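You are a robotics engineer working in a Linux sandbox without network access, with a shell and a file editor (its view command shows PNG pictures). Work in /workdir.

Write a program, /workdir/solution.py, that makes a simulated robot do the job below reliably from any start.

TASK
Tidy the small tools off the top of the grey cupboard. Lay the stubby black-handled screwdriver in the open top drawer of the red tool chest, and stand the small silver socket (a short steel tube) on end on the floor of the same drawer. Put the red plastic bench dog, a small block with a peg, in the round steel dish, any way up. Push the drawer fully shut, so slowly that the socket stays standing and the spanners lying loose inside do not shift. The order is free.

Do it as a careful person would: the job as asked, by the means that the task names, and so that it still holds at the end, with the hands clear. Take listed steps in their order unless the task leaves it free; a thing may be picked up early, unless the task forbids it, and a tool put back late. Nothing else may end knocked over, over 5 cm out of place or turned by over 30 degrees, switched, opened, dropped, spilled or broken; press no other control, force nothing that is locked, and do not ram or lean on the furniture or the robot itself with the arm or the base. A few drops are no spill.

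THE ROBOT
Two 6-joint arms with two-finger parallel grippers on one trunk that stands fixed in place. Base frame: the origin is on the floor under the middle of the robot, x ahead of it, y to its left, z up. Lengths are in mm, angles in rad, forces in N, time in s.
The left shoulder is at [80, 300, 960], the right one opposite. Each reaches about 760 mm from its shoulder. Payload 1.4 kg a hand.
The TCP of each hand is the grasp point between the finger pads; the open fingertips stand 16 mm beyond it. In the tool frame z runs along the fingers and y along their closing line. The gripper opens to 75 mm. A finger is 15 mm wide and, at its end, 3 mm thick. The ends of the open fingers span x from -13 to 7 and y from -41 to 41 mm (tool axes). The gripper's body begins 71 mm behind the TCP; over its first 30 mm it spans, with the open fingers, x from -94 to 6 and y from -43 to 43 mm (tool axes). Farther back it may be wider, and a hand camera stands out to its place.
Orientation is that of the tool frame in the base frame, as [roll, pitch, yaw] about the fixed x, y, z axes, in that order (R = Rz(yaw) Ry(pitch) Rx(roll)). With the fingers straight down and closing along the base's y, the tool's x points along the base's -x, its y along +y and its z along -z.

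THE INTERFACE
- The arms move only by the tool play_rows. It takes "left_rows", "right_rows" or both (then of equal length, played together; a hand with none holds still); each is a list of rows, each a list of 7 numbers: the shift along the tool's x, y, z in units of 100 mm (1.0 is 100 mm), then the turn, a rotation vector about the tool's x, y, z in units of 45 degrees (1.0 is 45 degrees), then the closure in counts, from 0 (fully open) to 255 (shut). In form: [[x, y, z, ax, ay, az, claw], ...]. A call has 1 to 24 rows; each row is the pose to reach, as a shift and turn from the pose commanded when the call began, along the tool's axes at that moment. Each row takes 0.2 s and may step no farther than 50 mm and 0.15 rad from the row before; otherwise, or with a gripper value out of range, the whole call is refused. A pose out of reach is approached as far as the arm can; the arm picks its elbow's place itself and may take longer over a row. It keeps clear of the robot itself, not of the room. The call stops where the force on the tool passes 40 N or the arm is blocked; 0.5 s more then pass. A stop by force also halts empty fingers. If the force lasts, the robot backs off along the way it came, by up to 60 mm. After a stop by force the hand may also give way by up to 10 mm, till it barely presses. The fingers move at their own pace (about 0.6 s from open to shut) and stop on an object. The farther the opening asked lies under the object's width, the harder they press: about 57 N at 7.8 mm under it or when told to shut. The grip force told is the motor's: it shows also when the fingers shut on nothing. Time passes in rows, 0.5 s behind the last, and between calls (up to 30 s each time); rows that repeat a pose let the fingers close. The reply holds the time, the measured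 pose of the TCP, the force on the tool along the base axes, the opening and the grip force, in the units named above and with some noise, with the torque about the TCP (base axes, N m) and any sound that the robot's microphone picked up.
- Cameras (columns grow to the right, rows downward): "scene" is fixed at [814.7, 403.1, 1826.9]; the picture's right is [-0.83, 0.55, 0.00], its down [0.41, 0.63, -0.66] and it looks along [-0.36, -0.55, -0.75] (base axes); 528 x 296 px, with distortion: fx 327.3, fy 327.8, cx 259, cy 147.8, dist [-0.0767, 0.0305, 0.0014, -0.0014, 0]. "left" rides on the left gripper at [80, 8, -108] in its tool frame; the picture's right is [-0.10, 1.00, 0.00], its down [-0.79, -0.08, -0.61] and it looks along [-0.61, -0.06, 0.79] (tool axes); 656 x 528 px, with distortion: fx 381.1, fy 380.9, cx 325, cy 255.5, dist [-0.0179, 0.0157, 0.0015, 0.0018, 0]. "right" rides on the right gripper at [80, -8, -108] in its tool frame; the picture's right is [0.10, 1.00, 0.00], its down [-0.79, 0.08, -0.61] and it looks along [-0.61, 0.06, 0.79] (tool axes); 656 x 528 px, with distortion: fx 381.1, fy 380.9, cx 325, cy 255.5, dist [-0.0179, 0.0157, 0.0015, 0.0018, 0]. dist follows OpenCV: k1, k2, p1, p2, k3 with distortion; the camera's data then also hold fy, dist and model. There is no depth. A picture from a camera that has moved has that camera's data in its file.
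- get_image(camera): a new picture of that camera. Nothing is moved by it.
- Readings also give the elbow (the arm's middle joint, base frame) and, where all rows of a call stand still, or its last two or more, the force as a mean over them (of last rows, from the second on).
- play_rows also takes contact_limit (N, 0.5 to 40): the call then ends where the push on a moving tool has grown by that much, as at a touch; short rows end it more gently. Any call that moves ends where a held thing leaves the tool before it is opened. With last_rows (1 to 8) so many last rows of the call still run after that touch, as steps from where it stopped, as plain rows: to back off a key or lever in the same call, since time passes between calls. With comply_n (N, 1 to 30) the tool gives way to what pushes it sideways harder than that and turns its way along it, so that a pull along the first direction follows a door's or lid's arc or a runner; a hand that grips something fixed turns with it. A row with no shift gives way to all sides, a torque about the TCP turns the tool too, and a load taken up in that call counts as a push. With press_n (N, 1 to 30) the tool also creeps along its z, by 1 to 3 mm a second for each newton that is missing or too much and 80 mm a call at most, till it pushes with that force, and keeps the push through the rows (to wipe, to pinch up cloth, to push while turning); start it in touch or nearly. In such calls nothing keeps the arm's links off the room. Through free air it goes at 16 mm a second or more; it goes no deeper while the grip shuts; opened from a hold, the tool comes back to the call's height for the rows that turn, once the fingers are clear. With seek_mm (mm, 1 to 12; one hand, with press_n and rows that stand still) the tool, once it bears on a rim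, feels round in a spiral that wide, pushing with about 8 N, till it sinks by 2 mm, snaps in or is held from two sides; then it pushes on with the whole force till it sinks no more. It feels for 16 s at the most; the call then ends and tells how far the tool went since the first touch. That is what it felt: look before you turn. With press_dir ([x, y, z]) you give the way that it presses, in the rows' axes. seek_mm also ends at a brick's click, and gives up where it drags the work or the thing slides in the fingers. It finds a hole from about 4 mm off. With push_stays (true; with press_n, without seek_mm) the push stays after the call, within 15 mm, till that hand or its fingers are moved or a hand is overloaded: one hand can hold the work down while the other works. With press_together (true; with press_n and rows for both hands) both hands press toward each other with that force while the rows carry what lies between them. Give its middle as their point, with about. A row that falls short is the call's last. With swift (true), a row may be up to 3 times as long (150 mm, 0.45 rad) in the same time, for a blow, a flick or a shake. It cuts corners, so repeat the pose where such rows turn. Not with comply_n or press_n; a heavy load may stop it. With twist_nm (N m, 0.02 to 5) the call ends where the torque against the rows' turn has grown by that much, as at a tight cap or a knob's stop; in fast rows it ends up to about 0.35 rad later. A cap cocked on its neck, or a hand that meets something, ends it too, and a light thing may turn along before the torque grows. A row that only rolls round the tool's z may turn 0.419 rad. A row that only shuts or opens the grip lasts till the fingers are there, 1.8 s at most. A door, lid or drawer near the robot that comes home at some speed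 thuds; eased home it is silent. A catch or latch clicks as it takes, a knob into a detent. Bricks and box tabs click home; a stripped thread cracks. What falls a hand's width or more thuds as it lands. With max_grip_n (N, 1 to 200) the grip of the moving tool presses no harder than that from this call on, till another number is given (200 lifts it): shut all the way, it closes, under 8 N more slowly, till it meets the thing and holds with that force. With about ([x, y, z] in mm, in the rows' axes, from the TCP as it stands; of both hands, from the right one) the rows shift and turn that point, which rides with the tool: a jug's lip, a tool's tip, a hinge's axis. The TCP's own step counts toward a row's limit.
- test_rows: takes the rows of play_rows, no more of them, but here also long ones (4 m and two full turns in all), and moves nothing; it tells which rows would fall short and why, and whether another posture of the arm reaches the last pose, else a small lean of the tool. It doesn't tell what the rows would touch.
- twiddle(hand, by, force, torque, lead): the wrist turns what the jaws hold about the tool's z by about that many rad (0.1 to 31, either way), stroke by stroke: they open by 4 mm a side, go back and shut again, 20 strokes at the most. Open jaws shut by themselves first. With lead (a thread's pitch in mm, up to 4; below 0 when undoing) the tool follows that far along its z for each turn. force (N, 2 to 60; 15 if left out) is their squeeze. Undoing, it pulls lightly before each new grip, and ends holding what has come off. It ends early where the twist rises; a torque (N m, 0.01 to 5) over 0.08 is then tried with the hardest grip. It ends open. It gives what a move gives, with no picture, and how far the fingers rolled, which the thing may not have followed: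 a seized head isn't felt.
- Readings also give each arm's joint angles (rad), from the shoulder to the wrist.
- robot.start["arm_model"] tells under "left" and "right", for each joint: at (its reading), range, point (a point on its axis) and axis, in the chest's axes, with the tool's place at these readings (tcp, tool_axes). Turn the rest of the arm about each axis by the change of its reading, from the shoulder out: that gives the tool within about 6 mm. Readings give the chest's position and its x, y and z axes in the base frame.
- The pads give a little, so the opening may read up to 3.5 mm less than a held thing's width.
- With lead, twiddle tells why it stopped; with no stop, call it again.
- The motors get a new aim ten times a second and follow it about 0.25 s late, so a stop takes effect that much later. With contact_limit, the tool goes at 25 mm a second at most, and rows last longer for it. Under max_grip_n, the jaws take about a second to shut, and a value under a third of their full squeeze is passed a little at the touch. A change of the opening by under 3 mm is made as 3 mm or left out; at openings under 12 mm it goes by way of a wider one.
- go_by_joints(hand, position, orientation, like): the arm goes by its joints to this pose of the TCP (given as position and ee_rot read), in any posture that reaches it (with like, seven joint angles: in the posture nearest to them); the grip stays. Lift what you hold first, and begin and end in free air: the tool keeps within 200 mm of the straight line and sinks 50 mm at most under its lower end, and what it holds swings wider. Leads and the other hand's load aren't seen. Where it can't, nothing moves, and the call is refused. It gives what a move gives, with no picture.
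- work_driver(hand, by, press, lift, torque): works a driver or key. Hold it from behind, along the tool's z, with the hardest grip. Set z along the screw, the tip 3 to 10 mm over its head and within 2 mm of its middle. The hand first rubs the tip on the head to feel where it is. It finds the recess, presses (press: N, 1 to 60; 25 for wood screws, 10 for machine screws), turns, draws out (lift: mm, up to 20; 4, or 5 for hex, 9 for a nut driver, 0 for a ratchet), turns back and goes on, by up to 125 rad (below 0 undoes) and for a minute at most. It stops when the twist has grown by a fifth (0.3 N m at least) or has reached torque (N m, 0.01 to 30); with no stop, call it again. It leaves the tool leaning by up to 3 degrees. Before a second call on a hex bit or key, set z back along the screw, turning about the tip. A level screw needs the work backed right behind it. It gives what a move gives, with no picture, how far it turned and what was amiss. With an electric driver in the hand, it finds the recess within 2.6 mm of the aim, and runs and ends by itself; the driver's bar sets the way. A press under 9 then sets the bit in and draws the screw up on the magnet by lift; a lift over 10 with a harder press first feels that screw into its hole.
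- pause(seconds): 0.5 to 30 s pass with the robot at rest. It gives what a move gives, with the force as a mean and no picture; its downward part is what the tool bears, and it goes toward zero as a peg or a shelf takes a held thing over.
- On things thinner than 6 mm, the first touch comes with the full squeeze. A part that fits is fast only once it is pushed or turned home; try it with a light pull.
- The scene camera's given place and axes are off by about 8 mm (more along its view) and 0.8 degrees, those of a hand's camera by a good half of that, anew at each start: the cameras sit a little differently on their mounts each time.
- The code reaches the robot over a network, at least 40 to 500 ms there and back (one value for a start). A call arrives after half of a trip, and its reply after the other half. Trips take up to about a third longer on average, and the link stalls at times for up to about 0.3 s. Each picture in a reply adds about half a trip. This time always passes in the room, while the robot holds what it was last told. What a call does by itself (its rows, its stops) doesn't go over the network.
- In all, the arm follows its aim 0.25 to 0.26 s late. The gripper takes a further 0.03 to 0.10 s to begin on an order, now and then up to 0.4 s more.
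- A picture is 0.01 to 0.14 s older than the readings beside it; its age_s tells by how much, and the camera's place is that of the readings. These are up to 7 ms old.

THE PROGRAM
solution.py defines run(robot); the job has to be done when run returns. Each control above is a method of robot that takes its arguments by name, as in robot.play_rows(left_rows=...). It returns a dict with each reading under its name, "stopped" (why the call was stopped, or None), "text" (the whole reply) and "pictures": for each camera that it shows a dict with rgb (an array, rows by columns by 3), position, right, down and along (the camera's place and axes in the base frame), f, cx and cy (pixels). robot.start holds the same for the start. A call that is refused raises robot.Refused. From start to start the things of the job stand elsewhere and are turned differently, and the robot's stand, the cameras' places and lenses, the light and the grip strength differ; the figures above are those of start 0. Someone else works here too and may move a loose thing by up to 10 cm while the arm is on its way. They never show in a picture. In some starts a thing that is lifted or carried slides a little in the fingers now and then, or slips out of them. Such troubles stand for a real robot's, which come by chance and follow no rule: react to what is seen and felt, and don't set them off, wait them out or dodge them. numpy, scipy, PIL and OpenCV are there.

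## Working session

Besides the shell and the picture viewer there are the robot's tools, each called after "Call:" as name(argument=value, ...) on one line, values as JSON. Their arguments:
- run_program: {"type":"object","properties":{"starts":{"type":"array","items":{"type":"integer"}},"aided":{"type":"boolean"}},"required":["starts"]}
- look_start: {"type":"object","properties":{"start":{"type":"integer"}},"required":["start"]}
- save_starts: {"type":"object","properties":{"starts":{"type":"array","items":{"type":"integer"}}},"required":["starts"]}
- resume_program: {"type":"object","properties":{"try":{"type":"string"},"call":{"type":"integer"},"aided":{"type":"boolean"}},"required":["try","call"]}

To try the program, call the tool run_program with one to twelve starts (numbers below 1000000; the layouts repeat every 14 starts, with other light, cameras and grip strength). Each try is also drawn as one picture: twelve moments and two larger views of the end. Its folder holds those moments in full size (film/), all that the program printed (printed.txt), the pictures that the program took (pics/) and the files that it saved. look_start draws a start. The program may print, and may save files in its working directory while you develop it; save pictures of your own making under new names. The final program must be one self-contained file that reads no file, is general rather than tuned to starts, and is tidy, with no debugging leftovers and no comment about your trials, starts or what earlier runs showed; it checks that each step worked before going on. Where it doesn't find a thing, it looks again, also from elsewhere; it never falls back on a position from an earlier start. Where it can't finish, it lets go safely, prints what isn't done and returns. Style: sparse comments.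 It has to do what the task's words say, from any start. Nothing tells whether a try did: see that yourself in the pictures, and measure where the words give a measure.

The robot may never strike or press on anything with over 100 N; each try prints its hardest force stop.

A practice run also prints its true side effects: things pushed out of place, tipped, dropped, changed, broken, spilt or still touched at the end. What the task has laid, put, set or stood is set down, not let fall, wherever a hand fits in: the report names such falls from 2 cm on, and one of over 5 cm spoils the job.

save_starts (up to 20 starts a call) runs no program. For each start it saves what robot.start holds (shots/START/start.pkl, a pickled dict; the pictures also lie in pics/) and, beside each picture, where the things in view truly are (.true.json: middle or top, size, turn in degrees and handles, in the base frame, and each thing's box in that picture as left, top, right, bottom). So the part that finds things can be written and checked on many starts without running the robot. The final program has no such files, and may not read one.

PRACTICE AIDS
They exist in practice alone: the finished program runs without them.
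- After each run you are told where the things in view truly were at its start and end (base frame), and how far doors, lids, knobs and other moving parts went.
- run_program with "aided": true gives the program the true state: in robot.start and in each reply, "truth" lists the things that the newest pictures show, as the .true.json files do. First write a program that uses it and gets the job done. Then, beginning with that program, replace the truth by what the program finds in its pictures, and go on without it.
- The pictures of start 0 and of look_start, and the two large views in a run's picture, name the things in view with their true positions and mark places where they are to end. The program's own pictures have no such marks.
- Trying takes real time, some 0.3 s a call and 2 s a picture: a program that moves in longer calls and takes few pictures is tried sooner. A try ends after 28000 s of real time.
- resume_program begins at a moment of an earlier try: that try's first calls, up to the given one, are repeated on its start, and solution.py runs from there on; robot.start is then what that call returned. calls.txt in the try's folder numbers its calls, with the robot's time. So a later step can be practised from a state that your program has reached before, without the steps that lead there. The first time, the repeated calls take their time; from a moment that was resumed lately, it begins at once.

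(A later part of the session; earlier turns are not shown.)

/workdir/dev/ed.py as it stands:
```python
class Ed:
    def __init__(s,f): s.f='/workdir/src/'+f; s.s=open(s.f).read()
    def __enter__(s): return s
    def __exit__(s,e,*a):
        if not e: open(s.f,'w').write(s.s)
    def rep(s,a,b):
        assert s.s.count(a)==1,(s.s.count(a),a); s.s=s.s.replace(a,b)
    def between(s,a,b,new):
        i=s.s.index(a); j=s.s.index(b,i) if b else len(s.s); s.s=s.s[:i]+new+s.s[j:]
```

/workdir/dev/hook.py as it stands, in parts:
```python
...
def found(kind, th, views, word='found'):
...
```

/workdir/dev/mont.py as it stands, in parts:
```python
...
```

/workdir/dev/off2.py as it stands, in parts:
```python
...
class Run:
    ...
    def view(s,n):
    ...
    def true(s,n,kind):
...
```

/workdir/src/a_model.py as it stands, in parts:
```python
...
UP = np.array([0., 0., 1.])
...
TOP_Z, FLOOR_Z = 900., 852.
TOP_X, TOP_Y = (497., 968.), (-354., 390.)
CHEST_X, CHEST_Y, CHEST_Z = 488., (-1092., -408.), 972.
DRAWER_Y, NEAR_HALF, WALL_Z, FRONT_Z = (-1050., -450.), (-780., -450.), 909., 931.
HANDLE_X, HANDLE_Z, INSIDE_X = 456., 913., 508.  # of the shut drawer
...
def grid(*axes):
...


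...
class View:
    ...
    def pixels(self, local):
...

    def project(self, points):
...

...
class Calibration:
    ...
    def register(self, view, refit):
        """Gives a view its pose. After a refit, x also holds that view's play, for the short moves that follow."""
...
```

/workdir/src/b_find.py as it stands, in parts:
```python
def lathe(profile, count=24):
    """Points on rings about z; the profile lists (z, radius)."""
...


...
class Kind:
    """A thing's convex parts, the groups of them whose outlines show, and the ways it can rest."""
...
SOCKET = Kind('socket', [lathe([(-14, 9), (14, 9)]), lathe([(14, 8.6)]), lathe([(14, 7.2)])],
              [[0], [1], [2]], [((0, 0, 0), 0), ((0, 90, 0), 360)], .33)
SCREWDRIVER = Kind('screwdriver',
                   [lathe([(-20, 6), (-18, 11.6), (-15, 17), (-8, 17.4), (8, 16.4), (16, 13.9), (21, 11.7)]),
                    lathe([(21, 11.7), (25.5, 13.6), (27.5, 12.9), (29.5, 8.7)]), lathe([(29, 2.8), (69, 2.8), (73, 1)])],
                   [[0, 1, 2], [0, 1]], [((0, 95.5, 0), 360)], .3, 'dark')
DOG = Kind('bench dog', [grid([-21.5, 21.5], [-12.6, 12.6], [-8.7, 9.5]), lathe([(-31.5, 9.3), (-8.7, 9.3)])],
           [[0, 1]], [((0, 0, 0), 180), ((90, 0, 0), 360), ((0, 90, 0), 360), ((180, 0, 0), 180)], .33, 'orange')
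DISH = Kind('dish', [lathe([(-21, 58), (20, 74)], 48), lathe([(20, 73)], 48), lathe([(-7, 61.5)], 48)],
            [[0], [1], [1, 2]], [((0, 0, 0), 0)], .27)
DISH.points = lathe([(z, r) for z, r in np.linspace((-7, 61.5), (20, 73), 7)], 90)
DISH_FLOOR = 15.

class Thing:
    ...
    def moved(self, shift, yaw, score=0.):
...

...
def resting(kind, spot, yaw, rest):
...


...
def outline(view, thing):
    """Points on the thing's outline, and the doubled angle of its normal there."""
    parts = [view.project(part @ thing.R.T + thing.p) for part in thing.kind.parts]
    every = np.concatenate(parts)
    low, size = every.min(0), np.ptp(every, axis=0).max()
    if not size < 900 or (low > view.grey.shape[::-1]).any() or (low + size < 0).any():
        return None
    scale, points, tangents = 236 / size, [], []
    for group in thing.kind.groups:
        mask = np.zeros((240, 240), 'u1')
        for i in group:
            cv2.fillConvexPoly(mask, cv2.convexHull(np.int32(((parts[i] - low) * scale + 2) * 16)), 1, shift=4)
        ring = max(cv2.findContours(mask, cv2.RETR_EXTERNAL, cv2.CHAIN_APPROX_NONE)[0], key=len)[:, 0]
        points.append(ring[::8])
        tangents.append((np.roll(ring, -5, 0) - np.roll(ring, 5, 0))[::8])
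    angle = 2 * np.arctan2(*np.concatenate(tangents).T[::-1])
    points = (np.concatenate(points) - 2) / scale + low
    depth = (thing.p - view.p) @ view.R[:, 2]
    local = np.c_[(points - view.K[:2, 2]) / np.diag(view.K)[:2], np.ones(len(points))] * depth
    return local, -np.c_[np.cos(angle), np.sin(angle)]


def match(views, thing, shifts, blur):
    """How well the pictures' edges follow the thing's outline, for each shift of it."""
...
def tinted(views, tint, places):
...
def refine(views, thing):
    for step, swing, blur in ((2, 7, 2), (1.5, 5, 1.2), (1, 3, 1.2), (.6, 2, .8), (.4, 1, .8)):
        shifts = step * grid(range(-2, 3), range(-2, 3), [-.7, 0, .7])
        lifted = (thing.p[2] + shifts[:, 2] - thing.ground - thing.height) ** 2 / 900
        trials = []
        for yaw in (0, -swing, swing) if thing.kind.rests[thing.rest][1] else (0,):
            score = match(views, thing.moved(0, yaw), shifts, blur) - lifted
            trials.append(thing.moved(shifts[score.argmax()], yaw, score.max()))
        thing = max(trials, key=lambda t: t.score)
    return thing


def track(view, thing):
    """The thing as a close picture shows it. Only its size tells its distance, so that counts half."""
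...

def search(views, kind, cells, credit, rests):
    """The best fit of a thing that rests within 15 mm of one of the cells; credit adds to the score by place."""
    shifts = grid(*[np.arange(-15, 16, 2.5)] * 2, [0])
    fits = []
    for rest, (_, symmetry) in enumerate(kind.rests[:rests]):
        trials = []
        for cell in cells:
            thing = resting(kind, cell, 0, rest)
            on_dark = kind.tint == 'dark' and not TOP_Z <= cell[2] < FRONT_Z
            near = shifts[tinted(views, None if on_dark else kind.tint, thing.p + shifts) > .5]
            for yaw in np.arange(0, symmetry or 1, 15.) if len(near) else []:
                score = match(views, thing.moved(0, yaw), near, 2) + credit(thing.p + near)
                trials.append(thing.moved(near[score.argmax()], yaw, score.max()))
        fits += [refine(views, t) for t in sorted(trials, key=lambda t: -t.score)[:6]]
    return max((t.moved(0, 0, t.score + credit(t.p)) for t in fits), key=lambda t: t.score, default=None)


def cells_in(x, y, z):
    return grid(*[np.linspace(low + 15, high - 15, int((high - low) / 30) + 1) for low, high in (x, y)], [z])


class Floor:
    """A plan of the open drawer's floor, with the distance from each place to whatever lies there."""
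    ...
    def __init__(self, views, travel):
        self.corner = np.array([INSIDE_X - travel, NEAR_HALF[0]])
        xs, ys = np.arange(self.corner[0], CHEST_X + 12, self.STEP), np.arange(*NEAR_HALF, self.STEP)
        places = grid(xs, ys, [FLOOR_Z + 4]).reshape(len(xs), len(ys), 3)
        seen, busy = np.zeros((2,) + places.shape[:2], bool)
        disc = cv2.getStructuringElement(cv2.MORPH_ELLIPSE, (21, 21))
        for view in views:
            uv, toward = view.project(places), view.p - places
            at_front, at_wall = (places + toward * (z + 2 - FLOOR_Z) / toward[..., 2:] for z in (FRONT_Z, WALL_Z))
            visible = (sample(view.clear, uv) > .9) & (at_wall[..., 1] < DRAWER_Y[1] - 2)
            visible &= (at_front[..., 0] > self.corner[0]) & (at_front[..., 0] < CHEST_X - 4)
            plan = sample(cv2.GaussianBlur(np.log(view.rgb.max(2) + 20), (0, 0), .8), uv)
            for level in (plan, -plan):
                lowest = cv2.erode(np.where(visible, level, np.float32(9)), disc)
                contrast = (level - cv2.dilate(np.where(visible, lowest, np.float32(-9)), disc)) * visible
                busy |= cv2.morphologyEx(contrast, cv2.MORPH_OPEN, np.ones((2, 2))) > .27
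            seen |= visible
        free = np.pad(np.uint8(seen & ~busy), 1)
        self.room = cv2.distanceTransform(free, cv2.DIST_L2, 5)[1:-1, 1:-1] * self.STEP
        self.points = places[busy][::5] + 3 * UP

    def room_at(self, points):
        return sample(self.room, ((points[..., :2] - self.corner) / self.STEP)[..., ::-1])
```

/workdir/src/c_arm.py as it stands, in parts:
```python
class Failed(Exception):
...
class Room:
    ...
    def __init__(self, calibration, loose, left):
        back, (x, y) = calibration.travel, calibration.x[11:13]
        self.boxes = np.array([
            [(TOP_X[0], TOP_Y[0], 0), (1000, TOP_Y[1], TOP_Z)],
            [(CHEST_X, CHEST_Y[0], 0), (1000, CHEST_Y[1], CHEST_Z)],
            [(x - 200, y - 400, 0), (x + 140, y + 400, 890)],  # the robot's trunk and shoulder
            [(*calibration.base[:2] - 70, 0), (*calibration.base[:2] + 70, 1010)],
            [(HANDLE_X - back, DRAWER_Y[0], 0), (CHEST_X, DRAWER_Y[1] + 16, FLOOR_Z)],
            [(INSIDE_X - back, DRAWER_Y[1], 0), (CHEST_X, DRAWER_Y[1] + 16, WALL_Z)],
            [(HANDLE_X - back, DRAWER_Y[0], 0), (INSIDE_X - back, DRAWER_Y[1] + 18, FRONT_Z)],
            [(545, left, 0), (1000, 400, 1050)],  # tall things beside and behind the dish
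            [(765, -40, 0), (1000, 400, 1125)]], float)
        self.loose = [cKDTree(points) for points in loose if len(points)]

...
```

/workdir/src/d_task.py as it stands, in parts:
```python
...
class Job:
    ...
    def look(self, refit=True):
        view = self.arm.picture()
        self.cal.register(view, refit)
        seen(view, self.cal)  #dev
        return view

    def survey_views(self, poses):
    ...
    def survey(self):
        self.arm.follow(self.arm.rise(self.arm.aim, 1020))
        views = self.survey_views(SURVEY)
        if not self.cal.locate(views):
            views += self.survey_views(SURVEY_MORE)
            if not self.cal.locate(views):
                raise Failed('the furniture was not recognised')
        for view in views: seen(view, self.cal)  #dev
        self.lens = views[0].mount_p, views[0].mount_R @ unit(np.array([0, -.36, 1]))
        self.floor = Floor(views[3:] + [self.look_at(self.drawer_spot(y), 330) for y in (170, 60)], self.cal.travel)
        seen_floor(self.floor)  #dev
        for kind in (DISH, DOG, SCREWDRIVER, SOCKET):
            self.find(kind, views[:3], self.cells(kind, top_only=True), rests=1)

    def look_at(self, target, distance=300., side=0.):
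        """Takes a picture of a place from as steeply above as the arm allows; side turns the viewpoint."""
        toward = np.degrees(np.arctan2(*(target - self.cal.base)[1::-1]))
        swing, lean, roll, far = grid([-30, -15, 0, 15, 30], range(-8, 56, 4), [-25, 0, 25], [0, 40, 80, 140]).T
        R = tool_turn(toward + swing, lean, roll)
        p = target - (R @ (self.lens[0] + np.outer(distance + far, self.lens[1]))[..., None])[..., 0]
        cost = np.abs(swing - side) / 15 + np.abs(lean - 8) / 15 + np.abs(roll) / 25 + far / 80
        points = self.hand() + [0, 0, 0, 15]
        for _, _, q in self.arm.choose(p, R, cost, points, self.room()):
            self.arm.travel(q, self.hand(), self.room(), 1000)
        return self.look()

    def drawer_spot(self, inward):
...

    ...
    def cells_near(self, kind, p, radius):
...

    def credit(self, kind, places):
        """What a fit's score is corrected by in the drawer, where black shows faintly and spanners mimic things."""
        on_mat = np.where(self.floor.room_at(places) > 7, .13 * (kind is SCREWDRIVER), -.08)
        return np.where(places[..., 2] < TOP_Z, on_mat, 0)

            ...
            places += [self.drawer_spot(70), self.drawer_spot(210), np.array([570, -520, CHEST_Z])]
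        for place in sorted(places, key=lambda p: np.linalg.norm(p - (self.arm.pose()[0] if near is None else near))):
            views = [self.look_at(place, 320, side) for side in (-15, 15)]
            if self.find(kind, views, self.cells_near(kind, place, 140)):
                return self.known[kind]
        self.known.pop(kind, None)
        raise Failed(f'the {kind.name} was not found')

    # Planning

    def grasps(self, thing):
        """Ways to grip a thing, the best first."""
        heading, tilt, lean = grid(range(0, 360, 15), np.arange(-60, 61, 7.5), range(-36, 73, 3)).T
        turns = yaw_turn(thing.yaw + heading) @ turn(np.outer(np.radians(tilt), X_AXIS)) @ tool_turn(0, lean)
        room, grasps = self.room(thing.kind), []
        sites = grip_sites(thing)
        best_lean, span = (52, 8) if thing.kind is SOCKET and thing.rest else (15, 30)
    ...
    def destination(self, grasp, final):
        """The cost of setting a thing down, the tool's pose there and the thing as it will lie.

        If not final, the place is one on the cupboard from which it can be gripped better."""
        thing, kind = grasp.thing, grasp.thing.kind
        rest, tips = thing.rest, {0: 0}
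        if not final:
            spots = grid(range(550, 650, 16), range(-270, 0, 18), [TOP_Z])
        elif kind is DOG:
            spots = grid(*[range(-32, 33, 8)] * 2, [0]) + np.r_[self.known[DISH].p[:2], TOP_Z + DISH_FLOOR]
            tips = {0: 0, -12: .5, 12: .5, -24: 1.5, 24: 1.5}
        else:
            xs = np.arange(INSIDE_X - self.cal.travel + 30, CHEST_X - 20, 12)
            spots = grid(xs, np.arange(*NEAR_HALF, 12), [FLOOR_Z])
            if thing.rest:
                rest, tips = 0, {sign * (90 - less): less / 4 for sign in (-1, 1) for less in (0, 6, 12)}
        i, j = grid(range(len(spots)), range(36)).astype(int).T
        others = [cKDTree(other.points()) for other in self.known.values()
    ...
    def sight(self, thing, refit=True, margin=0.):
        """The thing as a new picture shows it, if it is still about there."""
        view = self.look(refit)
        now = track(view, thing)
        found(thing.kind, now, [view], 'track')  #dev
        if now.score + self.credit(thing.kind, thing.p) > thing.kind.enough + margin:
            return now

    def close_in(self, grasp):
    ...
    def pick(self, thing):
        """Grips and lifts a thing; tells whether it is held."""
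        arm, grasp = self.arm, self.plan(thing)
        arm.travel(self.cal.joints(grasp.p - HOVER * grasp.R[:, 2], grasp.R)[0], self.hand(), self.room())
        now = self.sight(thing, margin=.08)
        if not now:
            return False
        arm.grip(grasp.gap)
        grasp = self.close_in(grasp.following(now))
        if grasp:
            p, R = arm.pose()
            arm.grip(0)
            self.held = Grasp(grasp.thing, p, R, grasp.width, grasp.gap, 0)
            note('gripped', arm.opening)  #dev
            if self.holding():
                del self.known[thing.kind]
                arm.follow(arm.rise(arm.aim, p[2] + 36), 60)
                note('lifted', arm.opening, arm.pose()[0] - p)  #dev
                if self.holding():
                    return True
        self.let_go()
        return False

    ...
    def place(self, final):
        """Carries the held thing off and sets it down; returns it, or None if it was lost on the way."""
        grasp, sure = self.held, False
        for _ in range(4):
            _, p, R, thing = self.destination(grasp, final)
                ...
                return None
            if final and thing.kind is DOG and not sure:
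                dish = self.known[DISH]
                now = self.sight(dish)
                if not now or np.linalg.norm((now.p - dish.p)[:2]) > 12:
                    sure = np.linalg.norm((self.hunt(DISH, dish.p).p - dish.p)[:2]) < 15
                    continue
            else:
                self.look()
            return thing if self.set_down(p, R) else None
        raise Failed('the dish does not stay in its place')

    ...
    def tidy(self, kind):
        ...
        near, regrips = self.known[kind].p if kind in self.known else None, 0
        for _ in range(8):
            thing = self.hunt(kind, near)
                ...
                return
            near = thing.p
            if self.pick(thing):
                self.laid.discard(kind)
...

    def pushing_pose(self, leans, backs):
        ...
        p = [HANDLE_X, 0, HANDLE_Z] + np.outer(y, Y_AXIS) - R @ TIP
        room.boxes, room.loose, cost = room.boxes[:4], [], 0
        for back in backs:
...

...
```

View /tmp/m.png

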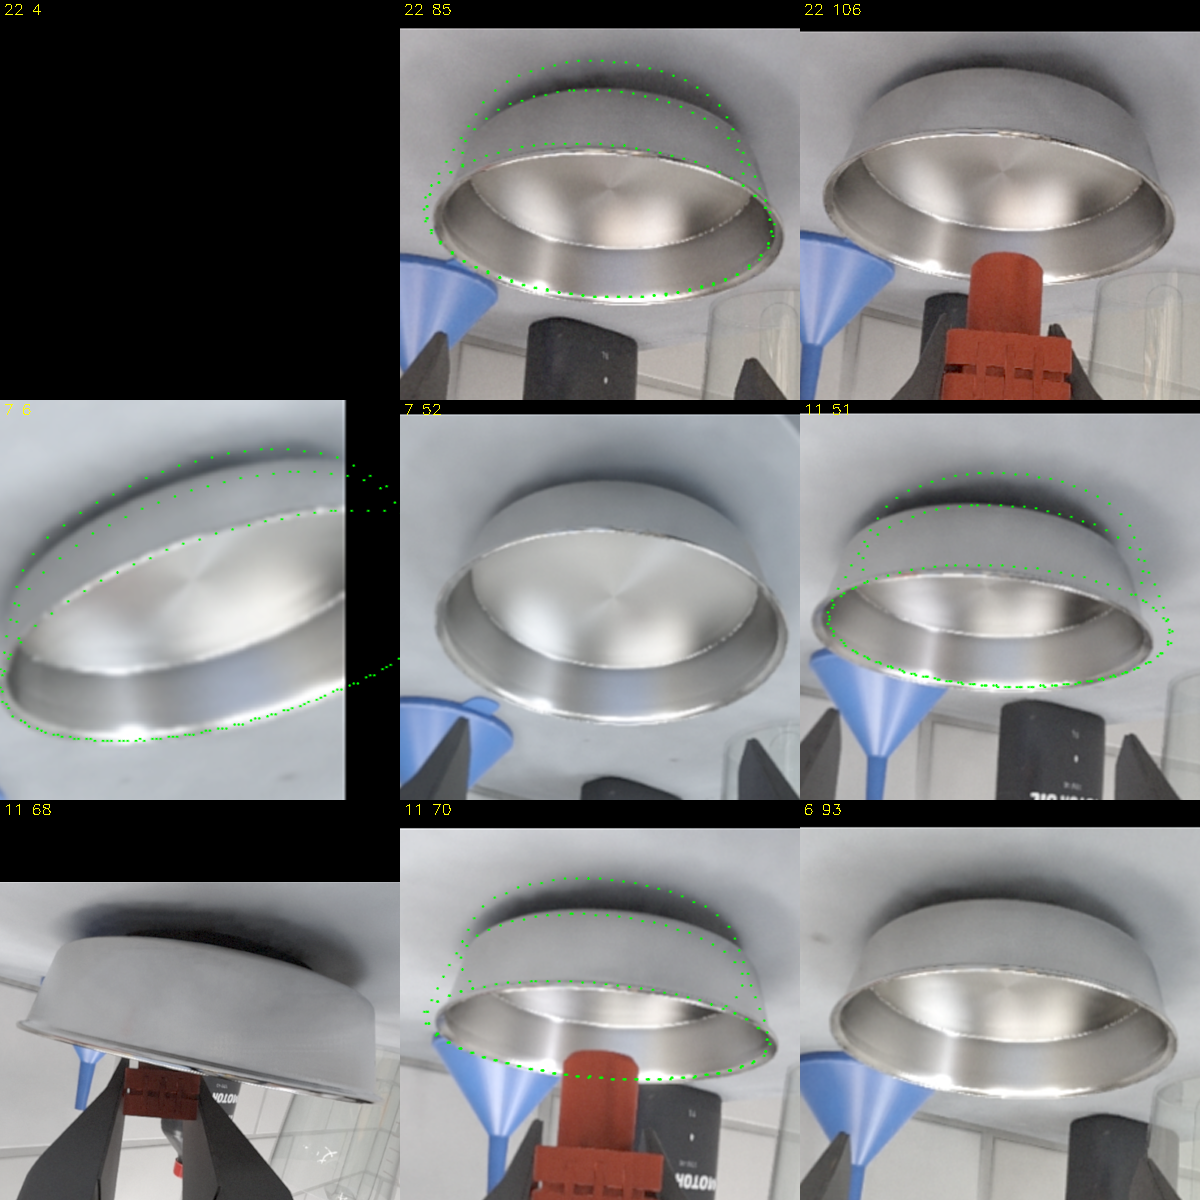

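```bash
cd /workdir && cat > dev/fitdish.py <<'E'
import sys; sys.path.insert(0,'/workdir/dev')
from off2 import *
V=[]
for name,ns in (('016_start22',(85,106,108)),('016_start7',(8,52)),('016_start11',(51,70)),('016_start6',(8,93,134))):
    r=Run(name)
    for n in ns: V.append((r.view(n),r.true(n,DISH)))
def make(x): return Kind('dish',[lathe([(x[0],x[1]),(x[2],x[3])],48),lathe([(x[2],x[4])],48),lathe([(x[5],x[6])],48)],[[0],[1],[2]],[((0,0,0),0)],.3)
x=np.array([-7,62,20,74,73,-6,61.]); K=make(x)
P=[track(v,track(v,Thing(K,T.p))).p for v,T in V]
sh=grid(*[[-.7,0,.7]]*3)
def score(x):
    K=make.__call__(x); return np.mean([match([v],Thing(K,p),sh,1.2).max() for (v,T),p in zip(V,P)])
_s=skin
def skin(p): return p
best=score(x); print(best)
for step in (2,1,1,.5):
    for i in (0,1,3,4,5,6):
        for d in (step,-step):
            y=x.copy(); y[i]+=d; s=score(y)
            if s>best: best,x=s,y; break
    K=make(x); P=[track(v,Thing(K,p)).p for (v,T),p in zip(V,P)]; best=score(x); print(x,best)
for (v,T),p in zip(V,P): t=refine([v],Thing(K,T.p)); print((p-T.p).round(1),round(t.score,2),(t.p-T.p).round(1))
E
python3 dev/fitdish.py
```

```text
0.359607068170828
[-9. 62. 20. 74. 73. -6. 61.] 0.40033319067666556
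[-9. 63. 20. 73. 73. -7. 61.] 0.4156438668989303
[-9. 63. 20. 73. 73. -7. 61.] 0.4163184174497303
[-8.5 63.  20.  72.5 73.  -7.  61. ] 0.4169402232853418
[-5.3  0.6  4.9] 0.2 [ 2.6  8.  -3.1]
[-2.9 -2.7 -2.5] 0.23 [-2.7 -2.3 -3. ]
[-3.5 -4.3  0.4] 0.22 [ 1.4  2.  -3.8]
[ 2.4  3.3 -5.9] 0.3 [ 0.4  0.3 -3.8]
[-6.6  1.9  9.4] 0.17 [ 2.  9. -1.]
[ 3.7 -5.5  3.1] 0.15 [ 9.4 -3.8  0.6]
[-3.9  2.   1.8] 0.17 [-3.4  2.6  1.4]
[-2.5 -3.8  2. ] 0.3 [ 6.2  4.  -3.8]
[-4.1 -0.4  4.5] 0.13 [0.  0.6 2.4]
[-4.2 -0.8  2.6] 0.16 [-3.   0.1  1.8]
```

```bash
cd /workdir && python3 - <<'E'
import sys; sys.path.insert(0,'dev')
from ed import Ed
with Ed('b_find.py') as e:
    e.between("DISH = Kind(","DISH_FLOOR",'''DISH = Kind('dish', [lathe([(-8.5, 63), (20, 72.5)], 48), lathe([(20, 73)], 48), lathe([(-7, 61)], 48), lathe([(-21, 40)])],
            [[0], [1], [2]], [((0, 0, 0), 0)], .27)
DISH.points = lathe(np.linspace((-7, 61.5), (20, 73), 7), 90)  # only its wall is in the way
''')
    e.rep("((0, 0, 0), 0), ((0, 90, 0), 360)], .33)","((0, 0, 0), 0), ((0, 90, 0), 180)], .33)")
    e.rep("""           [[0, 1]], [((0, 0, 0), 180), ((90, 0, 0), 360), ((0, 90, 0), 360), ((180, 0, 0), 180)], .33, 'orange')""",
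"""           [[0, 1]], [((0, 0, 0), 180), ((0, 62, 0), 360), ((90, 0, 0), 360), ((0, 90, 0), 360), ((180, 0, 0), 180)],
           .33, 'orange')""")
    e.rep("""    parts = [view.project(part @ thing.R.T + thing.p) for part in thing.kind.parts]
""","""    other_end = thing.kind is SOCKET and (view.p - thing.p) @ thing.R[:, 2] < 0
    R = -thing.R if other_end else thing.R
    parts = [view.project(part @ R.T + thing.p) for part in thing.kind.parts]
""")
    e.rep("np.arange(self.corner[0], CHEST_X + 12, self.STEP), np.arange(*NEAR_HALF, self.STEP)","np.arange(self.corner[0], CHEST_X + 12, self.STEP), np.arange(self.corner[1], DRAWER_Y[1], self.STEP)")
    e.rep("NEAR_HALF[0]])\n","NEAR_HALF[0] - 50])\n")
    e.rep("""    def room_at(self, points):""","""    def hide(self, view):
        \"\"\"Masks what lay in the drawer at first, whose edges could be taken for a thing's.\"\"\"
        local = (self.points - view.p) @ view.R
        for uv, depth in zip(view.pixels(local), local[:, 2]):
            if np.abs(uv).max() < 999:
                cv2.circle(view.clear, np.int32(uv), int(2 + 5 * view.K[0, 0] / depth), 0, -1)

    def room_at(self, points):""")
    e.rep("self.points = places[busy][::5] + 3 * UP","self.points = places[::2, ::2][busy[::2, ::2]]")
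    e.between("def search(","def cells_in(",'''def search(views, kind, cells, rests):
    """The best fit of a thing that rests within 15 mm of one of the cells (points on the ground)."""
    shifts = grid(*[np.arange(-15, 16, 2.5)] * 2, [0])
    fits = []
    for rest, (_, symmetry) in enumerate(kind.rests[:rests]):
        trials = []
        for cell in cells:
            thing = resting(kind, cell, 0, rest)
            on_dark = kind.tint == 'dark' and not TOP_Z <= cell[2] < FRONT_Z
            near = shifts[tinted(views, None if on_dark else kind.tint, thing.p + shifts) > .5]
            for yaw in np.arange(0, symmetry or 1, 15.) if len(near) else []:
                score = match(views, thing.moved(0, yaw), near, 2)
                trials.append(thing.moved(near[score.argmax()], yaw, score.max()))
        fits += [refine(views, t) for t in sorted(trials, key=lambda t: -t.score)[:6]]
    return max(fits, key=lambda t: t.score, default=None)


''')
    e.rep("""        thing = max(trials, key=lambda t: t.score)
    return thing
""","""        thing = max(trials, key=lambda t: t.score)
    return thing.moved(0, 0, max(thing.score, match(views, thing, np.zeros((1, 3)), 1.2)[0] - lifted.mean()))
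""")
with Ed('c_arm.py') as e:
    e.rep("self.loose = [cKDTree(points) for points in loose if len(points)]","self.loose = [cKDTree(points) for points in loose if len(points)]")
E
cat > dev/t11.py <<'E'
import sys; sys.path.insert(0,'/workdir/dev')
from off2 import *
for name,n in (('015_start22',62),('015_start18',74),('010_start6',43),('016_start6',88),('016_start6',90),('016_start22',82),('016_start7',49),('016_start11',48)):
    r=Run(name); F=Floor([r.view(k) for k in (10,12,14,16)],250.)
    cells=cells_in((258,508),NEAR_HALF,FLOOR_Z)
    T=r.true(n,SCREWDRIVER); v=r.view(n); F.hide(v)
    d=np.linalg.norm((cells-T.p)[:,:2],axis=1); print(name,n,end=' ')
    for lab,k,c in (('true',SCREWDRIVER,cells[d<30]),('false',SCREWDRIVER,cells[(d>75)&(d<170)]),('sock',SOCKET,cells[d<130])):
        t=search([v],k,c,None)
        print(lab,t.p.round(),'%.2f'%t.score,'room %.0f'%F.room_at(t.p), (t.p-T.p).round() if lab=='true' else t.rest,end=' | ')
    print()
r=Run('016_start11')
for n in (86,90,94):
    T=r.true(n,SOCKET); v=r.view(n); c=T.p*[1,1,0]+[[0,0,900]]
    print([round(search([v],SOCKET,c,1).score,2)],[(round(t.score,2),t.rest) for t in [refine([v],resting(SOCKET,c[0]+[5,0,0],24,1))]])
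r=Run('016_start6')
for n in (99,136):
    T=r.true(n,DOG); v=r.view(n); t=search([v],DOG,T.p*[1,1,0]+cells_in((-60,60),(-60,60),900),None); print(t.p,t.yaw,t.rest,t.score,T.p)
E
python3 dev/t11.py
```

```text
015_start22 62 true [ 338. -629.  868.] 0.22 room 46 [ 3. -2. -0.] | false [ 329. -568.  869.] 0.15 room 31 0 | sock [ 332. -577.  860.] 0.36 room 31 1 | 
015_start18 74 true [ 388. -583.  867.] 0.31 room 68 [ 1. -1. -2.] | false [ 428. -481.  870.] 0.15 room 25 0 | sock [ 390. -574.  861.] 0.35 room 68 1 | 
010_start6 43 true [ 472. -643.  872.] 0.35 room 29 [-9.  3. 10.] | false [ 408. -520.  869.] 0.09 room 23 0 | sock [ 496. -691.  858.] 0.24 room 0 1 | 
016_start6 88 true [ 381. -610.  870.] 0.20 room 49 [-4.  1.  1.] | false [ 476. -486.  869.] 0.11 room 25 0 | sock [ 396. -616.  861.] 0.27 room 53 1 | 
016_start6 90 true [ 380. -612.  871.] 0.26 room 51 [-6. -2.  2.] | false [ 418. -664.  869.] 0.15 room 20 0 | sock [ 382. -575.  861.] 0.28 room 14 1 | 
016_start22 82 true [ 322. -629.  869.] 0.23 room 52 [ 0. -1. -0.] | false [ 298. -568.  868.] 0.22 room 28 0 | sock [ 273. -688.  862.] 0.30 room 17 1 | 
016_start7 49 true [ 406. -514.  871.] 0.31 room 57 [-2.  3.  2.] | false [ 460. -459.  869.] 0.21 room 5 0 | sock [ 475. -460.  861.] 0.38 room 5 1 | 
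016_start11 48 true [ 369. -512.  872.] 0.33 room 58 [-4.  1.  3.] | false [ 493. -456.  869.] 0.26 room 1 0 | sock [ 504. -458.  861.] 0.40 room 0 1 | 
[np.float64(0.6)] [(np.float64(0.44), 1)]
[np.float64(0.58)] [(np.float64(0.42), 1)]
[np.float64(0.62)] [(np.float64(0.43), 1)]
[760.8 -89.9 923.1] 31.0 3 0.5497601743390035 [788. -69. 928.]
[788.  -73.5 923.4] 216.0 1 0.5668081963814211 [788. -69. 928.]
```

```bash
cd /workdir && python3 - <<'E'
import sys; sys.path.insert(0,'dev')
from ed import Ed
with Ed('a_model.py') as e:
    e.rep("CHEST_X, CHEST_Y, CHEST_Z = 488., (-1092., -408.), 972.","CHEST_X, CHEST_Y, CHEST_Z, RIM_Z = 488., (-1092., -408.), 961., 972.")
with Ed('b_find.py') as e:
    e.rep("((0, 90, 0), 180)], .33)","((0, 90, 0), 180)], .35)")
    e.rep("[((0, 0, 0), 0)], .27)","[((0, 0, 0), 0)], .24)")
with Ed('c_arm.py') as e:
    e.rep("""            [(HANDLE_X - back, DRAWER_Y[0], 0), (CHEST_X, DRAWER_Y[1] + 16, FLOOR_Z)],
""","""            [(CHEST_X, CHEST_Y[0], 0), (CHEST_X + 12, CHEST_Y[1], RIM_Z)],
            [(CHEST_X, CHEST_Y[1] - 12, 0), (1000, CHEST_Y[1], RIM_Z)],
            [(HANDLE_X - back, DRAWER_Y[0], 0), (CHEST_X, DRAWER_Y[1] + 16, FLOOR_Z)],  # the drawer
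""")
with Ed('d_task.py') as e:
    e.rep("room.boxes[:4], [], 0","room.boxes[:6], [], 0")
    e.rep("""        self.cal.register(view, refit)
""","""        self.cal.register(view, refit)
        if self.floor:
            self.floor.hide(view)
""")
    e.rep("""            self.find(kind, views[:3], self.cells(kind, top_only=True), rests=1)
""","""            thing = self.find(kind, views[:3], self.cells(kind, top_only=True), rests=1)
            if self.surety(thing) > 0:
                self.known[kind] = thing
""")
    e.rep("[0, 40, 80, 140]).T","[0, 40, 80, 140, 200]).T")
    e.between("    def credit(","    # Planning",'''    def surety(self, thing):
        """By how much a fit is better than chance; black shows only faintly on the drawer's mat."""
        if not thing:
            return -1
        faint = thing.kind is SCREWDRIVER and thing.ground == FLOOR_Z and self.floor.room_at(thing.p) > 10
        return thing.score - thing.kind.enough + .13 * faint

    def find(self, kind, views, cells, rests=None):
        for other in self.known.values():
            if other.kind not in (kind, DISH):
                cells = cells[np.linalg.norm((cells - other.p)[:, :2], axis=1) > 15]
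        thing = search(views, kind, cells, rests)
        found(kind, thing, views)  #dev
        return thing

    def candidates(self, kind, near):
        """The best fits where a thing was last seen, round a place near it, and then everywhere."""
        last = self.known.get(kind)
        if last:
            thing = self.find(kind, [self.look_at(last.p, 260)], self.cells_near(kind, last.p, 20))
            if thing and thing.rest == last.rest and np.linalg.norm(thing.p - last.p) < 25:
                yield thing
        places = [*grid([600], [-270, -120, 30, 170], [TOP_Z]), *grid([770], [-250, -50], [TOP_Z])]
        if kind is not DISH:
            places += [self.drawer_spot(70), self.drawer_spot(210), np.array([570, -520, CHEST_Z])]
        for place in [near] + sorted(places, key=lambda p: np.linalg.norm(p - near)):
            views = [self.look_at(place, *viewpoint) for viewpoint in ((280, -25), (400, 25))]
            yield self.find(kind, views, self.cells_near(kind, place, 135))

    def hunt(self, kind, near=None):
        """Looks for a thing till a fit is clear, or else takes the best of all."""
        if near is None:
            near = self.known[kind].p if kind in self.known else np.array([600, -200, TOP_Z])
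        best, clear = None, 0 if kind is SCREWDRIVER and kind in self.laid else .09
        for thing in self.candidates(kind, near):
            best = max(best, thing, key=self.surety)
            if self.surety(best) > clear:
                break
        if self.surety(best) <= 0:
            raise Failed(f'the {kind.name} was not found')
        self.known[kind] = best
        return best

''')
    e.rep("""        if now.score + self.credit(thing.kind, thing.p) > thing.kind.enough + margin:
            return now
""","""        if self.surety(now) > margin:
            return now
""")
    e.rep("now = self.sight(thing, margin=.08)","now = self.sight(thing, margin=.05)")
    e.between("            if final and thing.kind is DOG and not sure:","            return thing if self.set_down",'''            if final and thing.kind is DOG and not sure:
                dish = self.known[DISH]
                now = self.sight(dish)
                if not now or np.linalg.norm((now.p - dish.p)[:2]) > 13:
                    sure = np.linalg.norm((self.hunt(DISH).p - dish.p)[:2]) < 15
                    continue
                p = p + (now.p - dish.p) * [1, 1, 0]
            else:
                self.look()
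''')
    e.between("        if kind is DOG:\n            self.hunt(DISH,","        for _ in range(8):",'''        if kind is DOG and DISH not in self.known:
            self.hunt(DISH)
        near, regrips = None, 0
''')
    e.rep("""            near = thing.p
            if self.pick(thing):""","""            near = thing.p
            if self.pick(thing):""")
E
grep -n "rest" src/d_task.py | head -30; sh dev/build.sh dev/thenreopen.py
```

```text
13:        sides = [((0, 0, z), UP, True, 18, 1, 0, 0) for z in ((8,), (-5, 5))[thing.rest]]
14:        return sides + [((0, 0, 0), UP, False, 28, 1, 0, 3)] * thing.rest
19:            + [((0, 0, -22), UP, True, 18.6, 1, 15, 2), ((0, 0, -11), UP, False, 41, 20, 15, 2)] * (thing.rest > 0))
81:            thing = self.find(kind, views[:3], self.cells(kind, top_only=True), rests=1)
101:        """Points on everything that a thing may rest on."""
124:    def find(self, kind, views, cells, rests=None):
128:        thing = search(views, kind, cells, rests)
137:            if thing and thing.rest == last.rest and np.linalg.norm(thing.p - last.p) < 25:
168:        best_lean, span = (52, 8) if thing.kind is SOCKET and thing.rest else (15, 30)
191:        rest, tips = thing.rest, {0: 0}
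200:            if thing.rest:
201:                rest, tips = 0, {sign * (90 - less): less / 4 for sign in (-1, 1) for less in (0, 6, 12)}
224:            upright = abs((turns[0] @ thing.R)[2, 2]) > .9 or rest == thing.rest
233:            return total, p[k], R[k], resting(kind, spot, yaw, rest)
369:        return thing.ground == FLOOR_Z and thing.rest == 0
```

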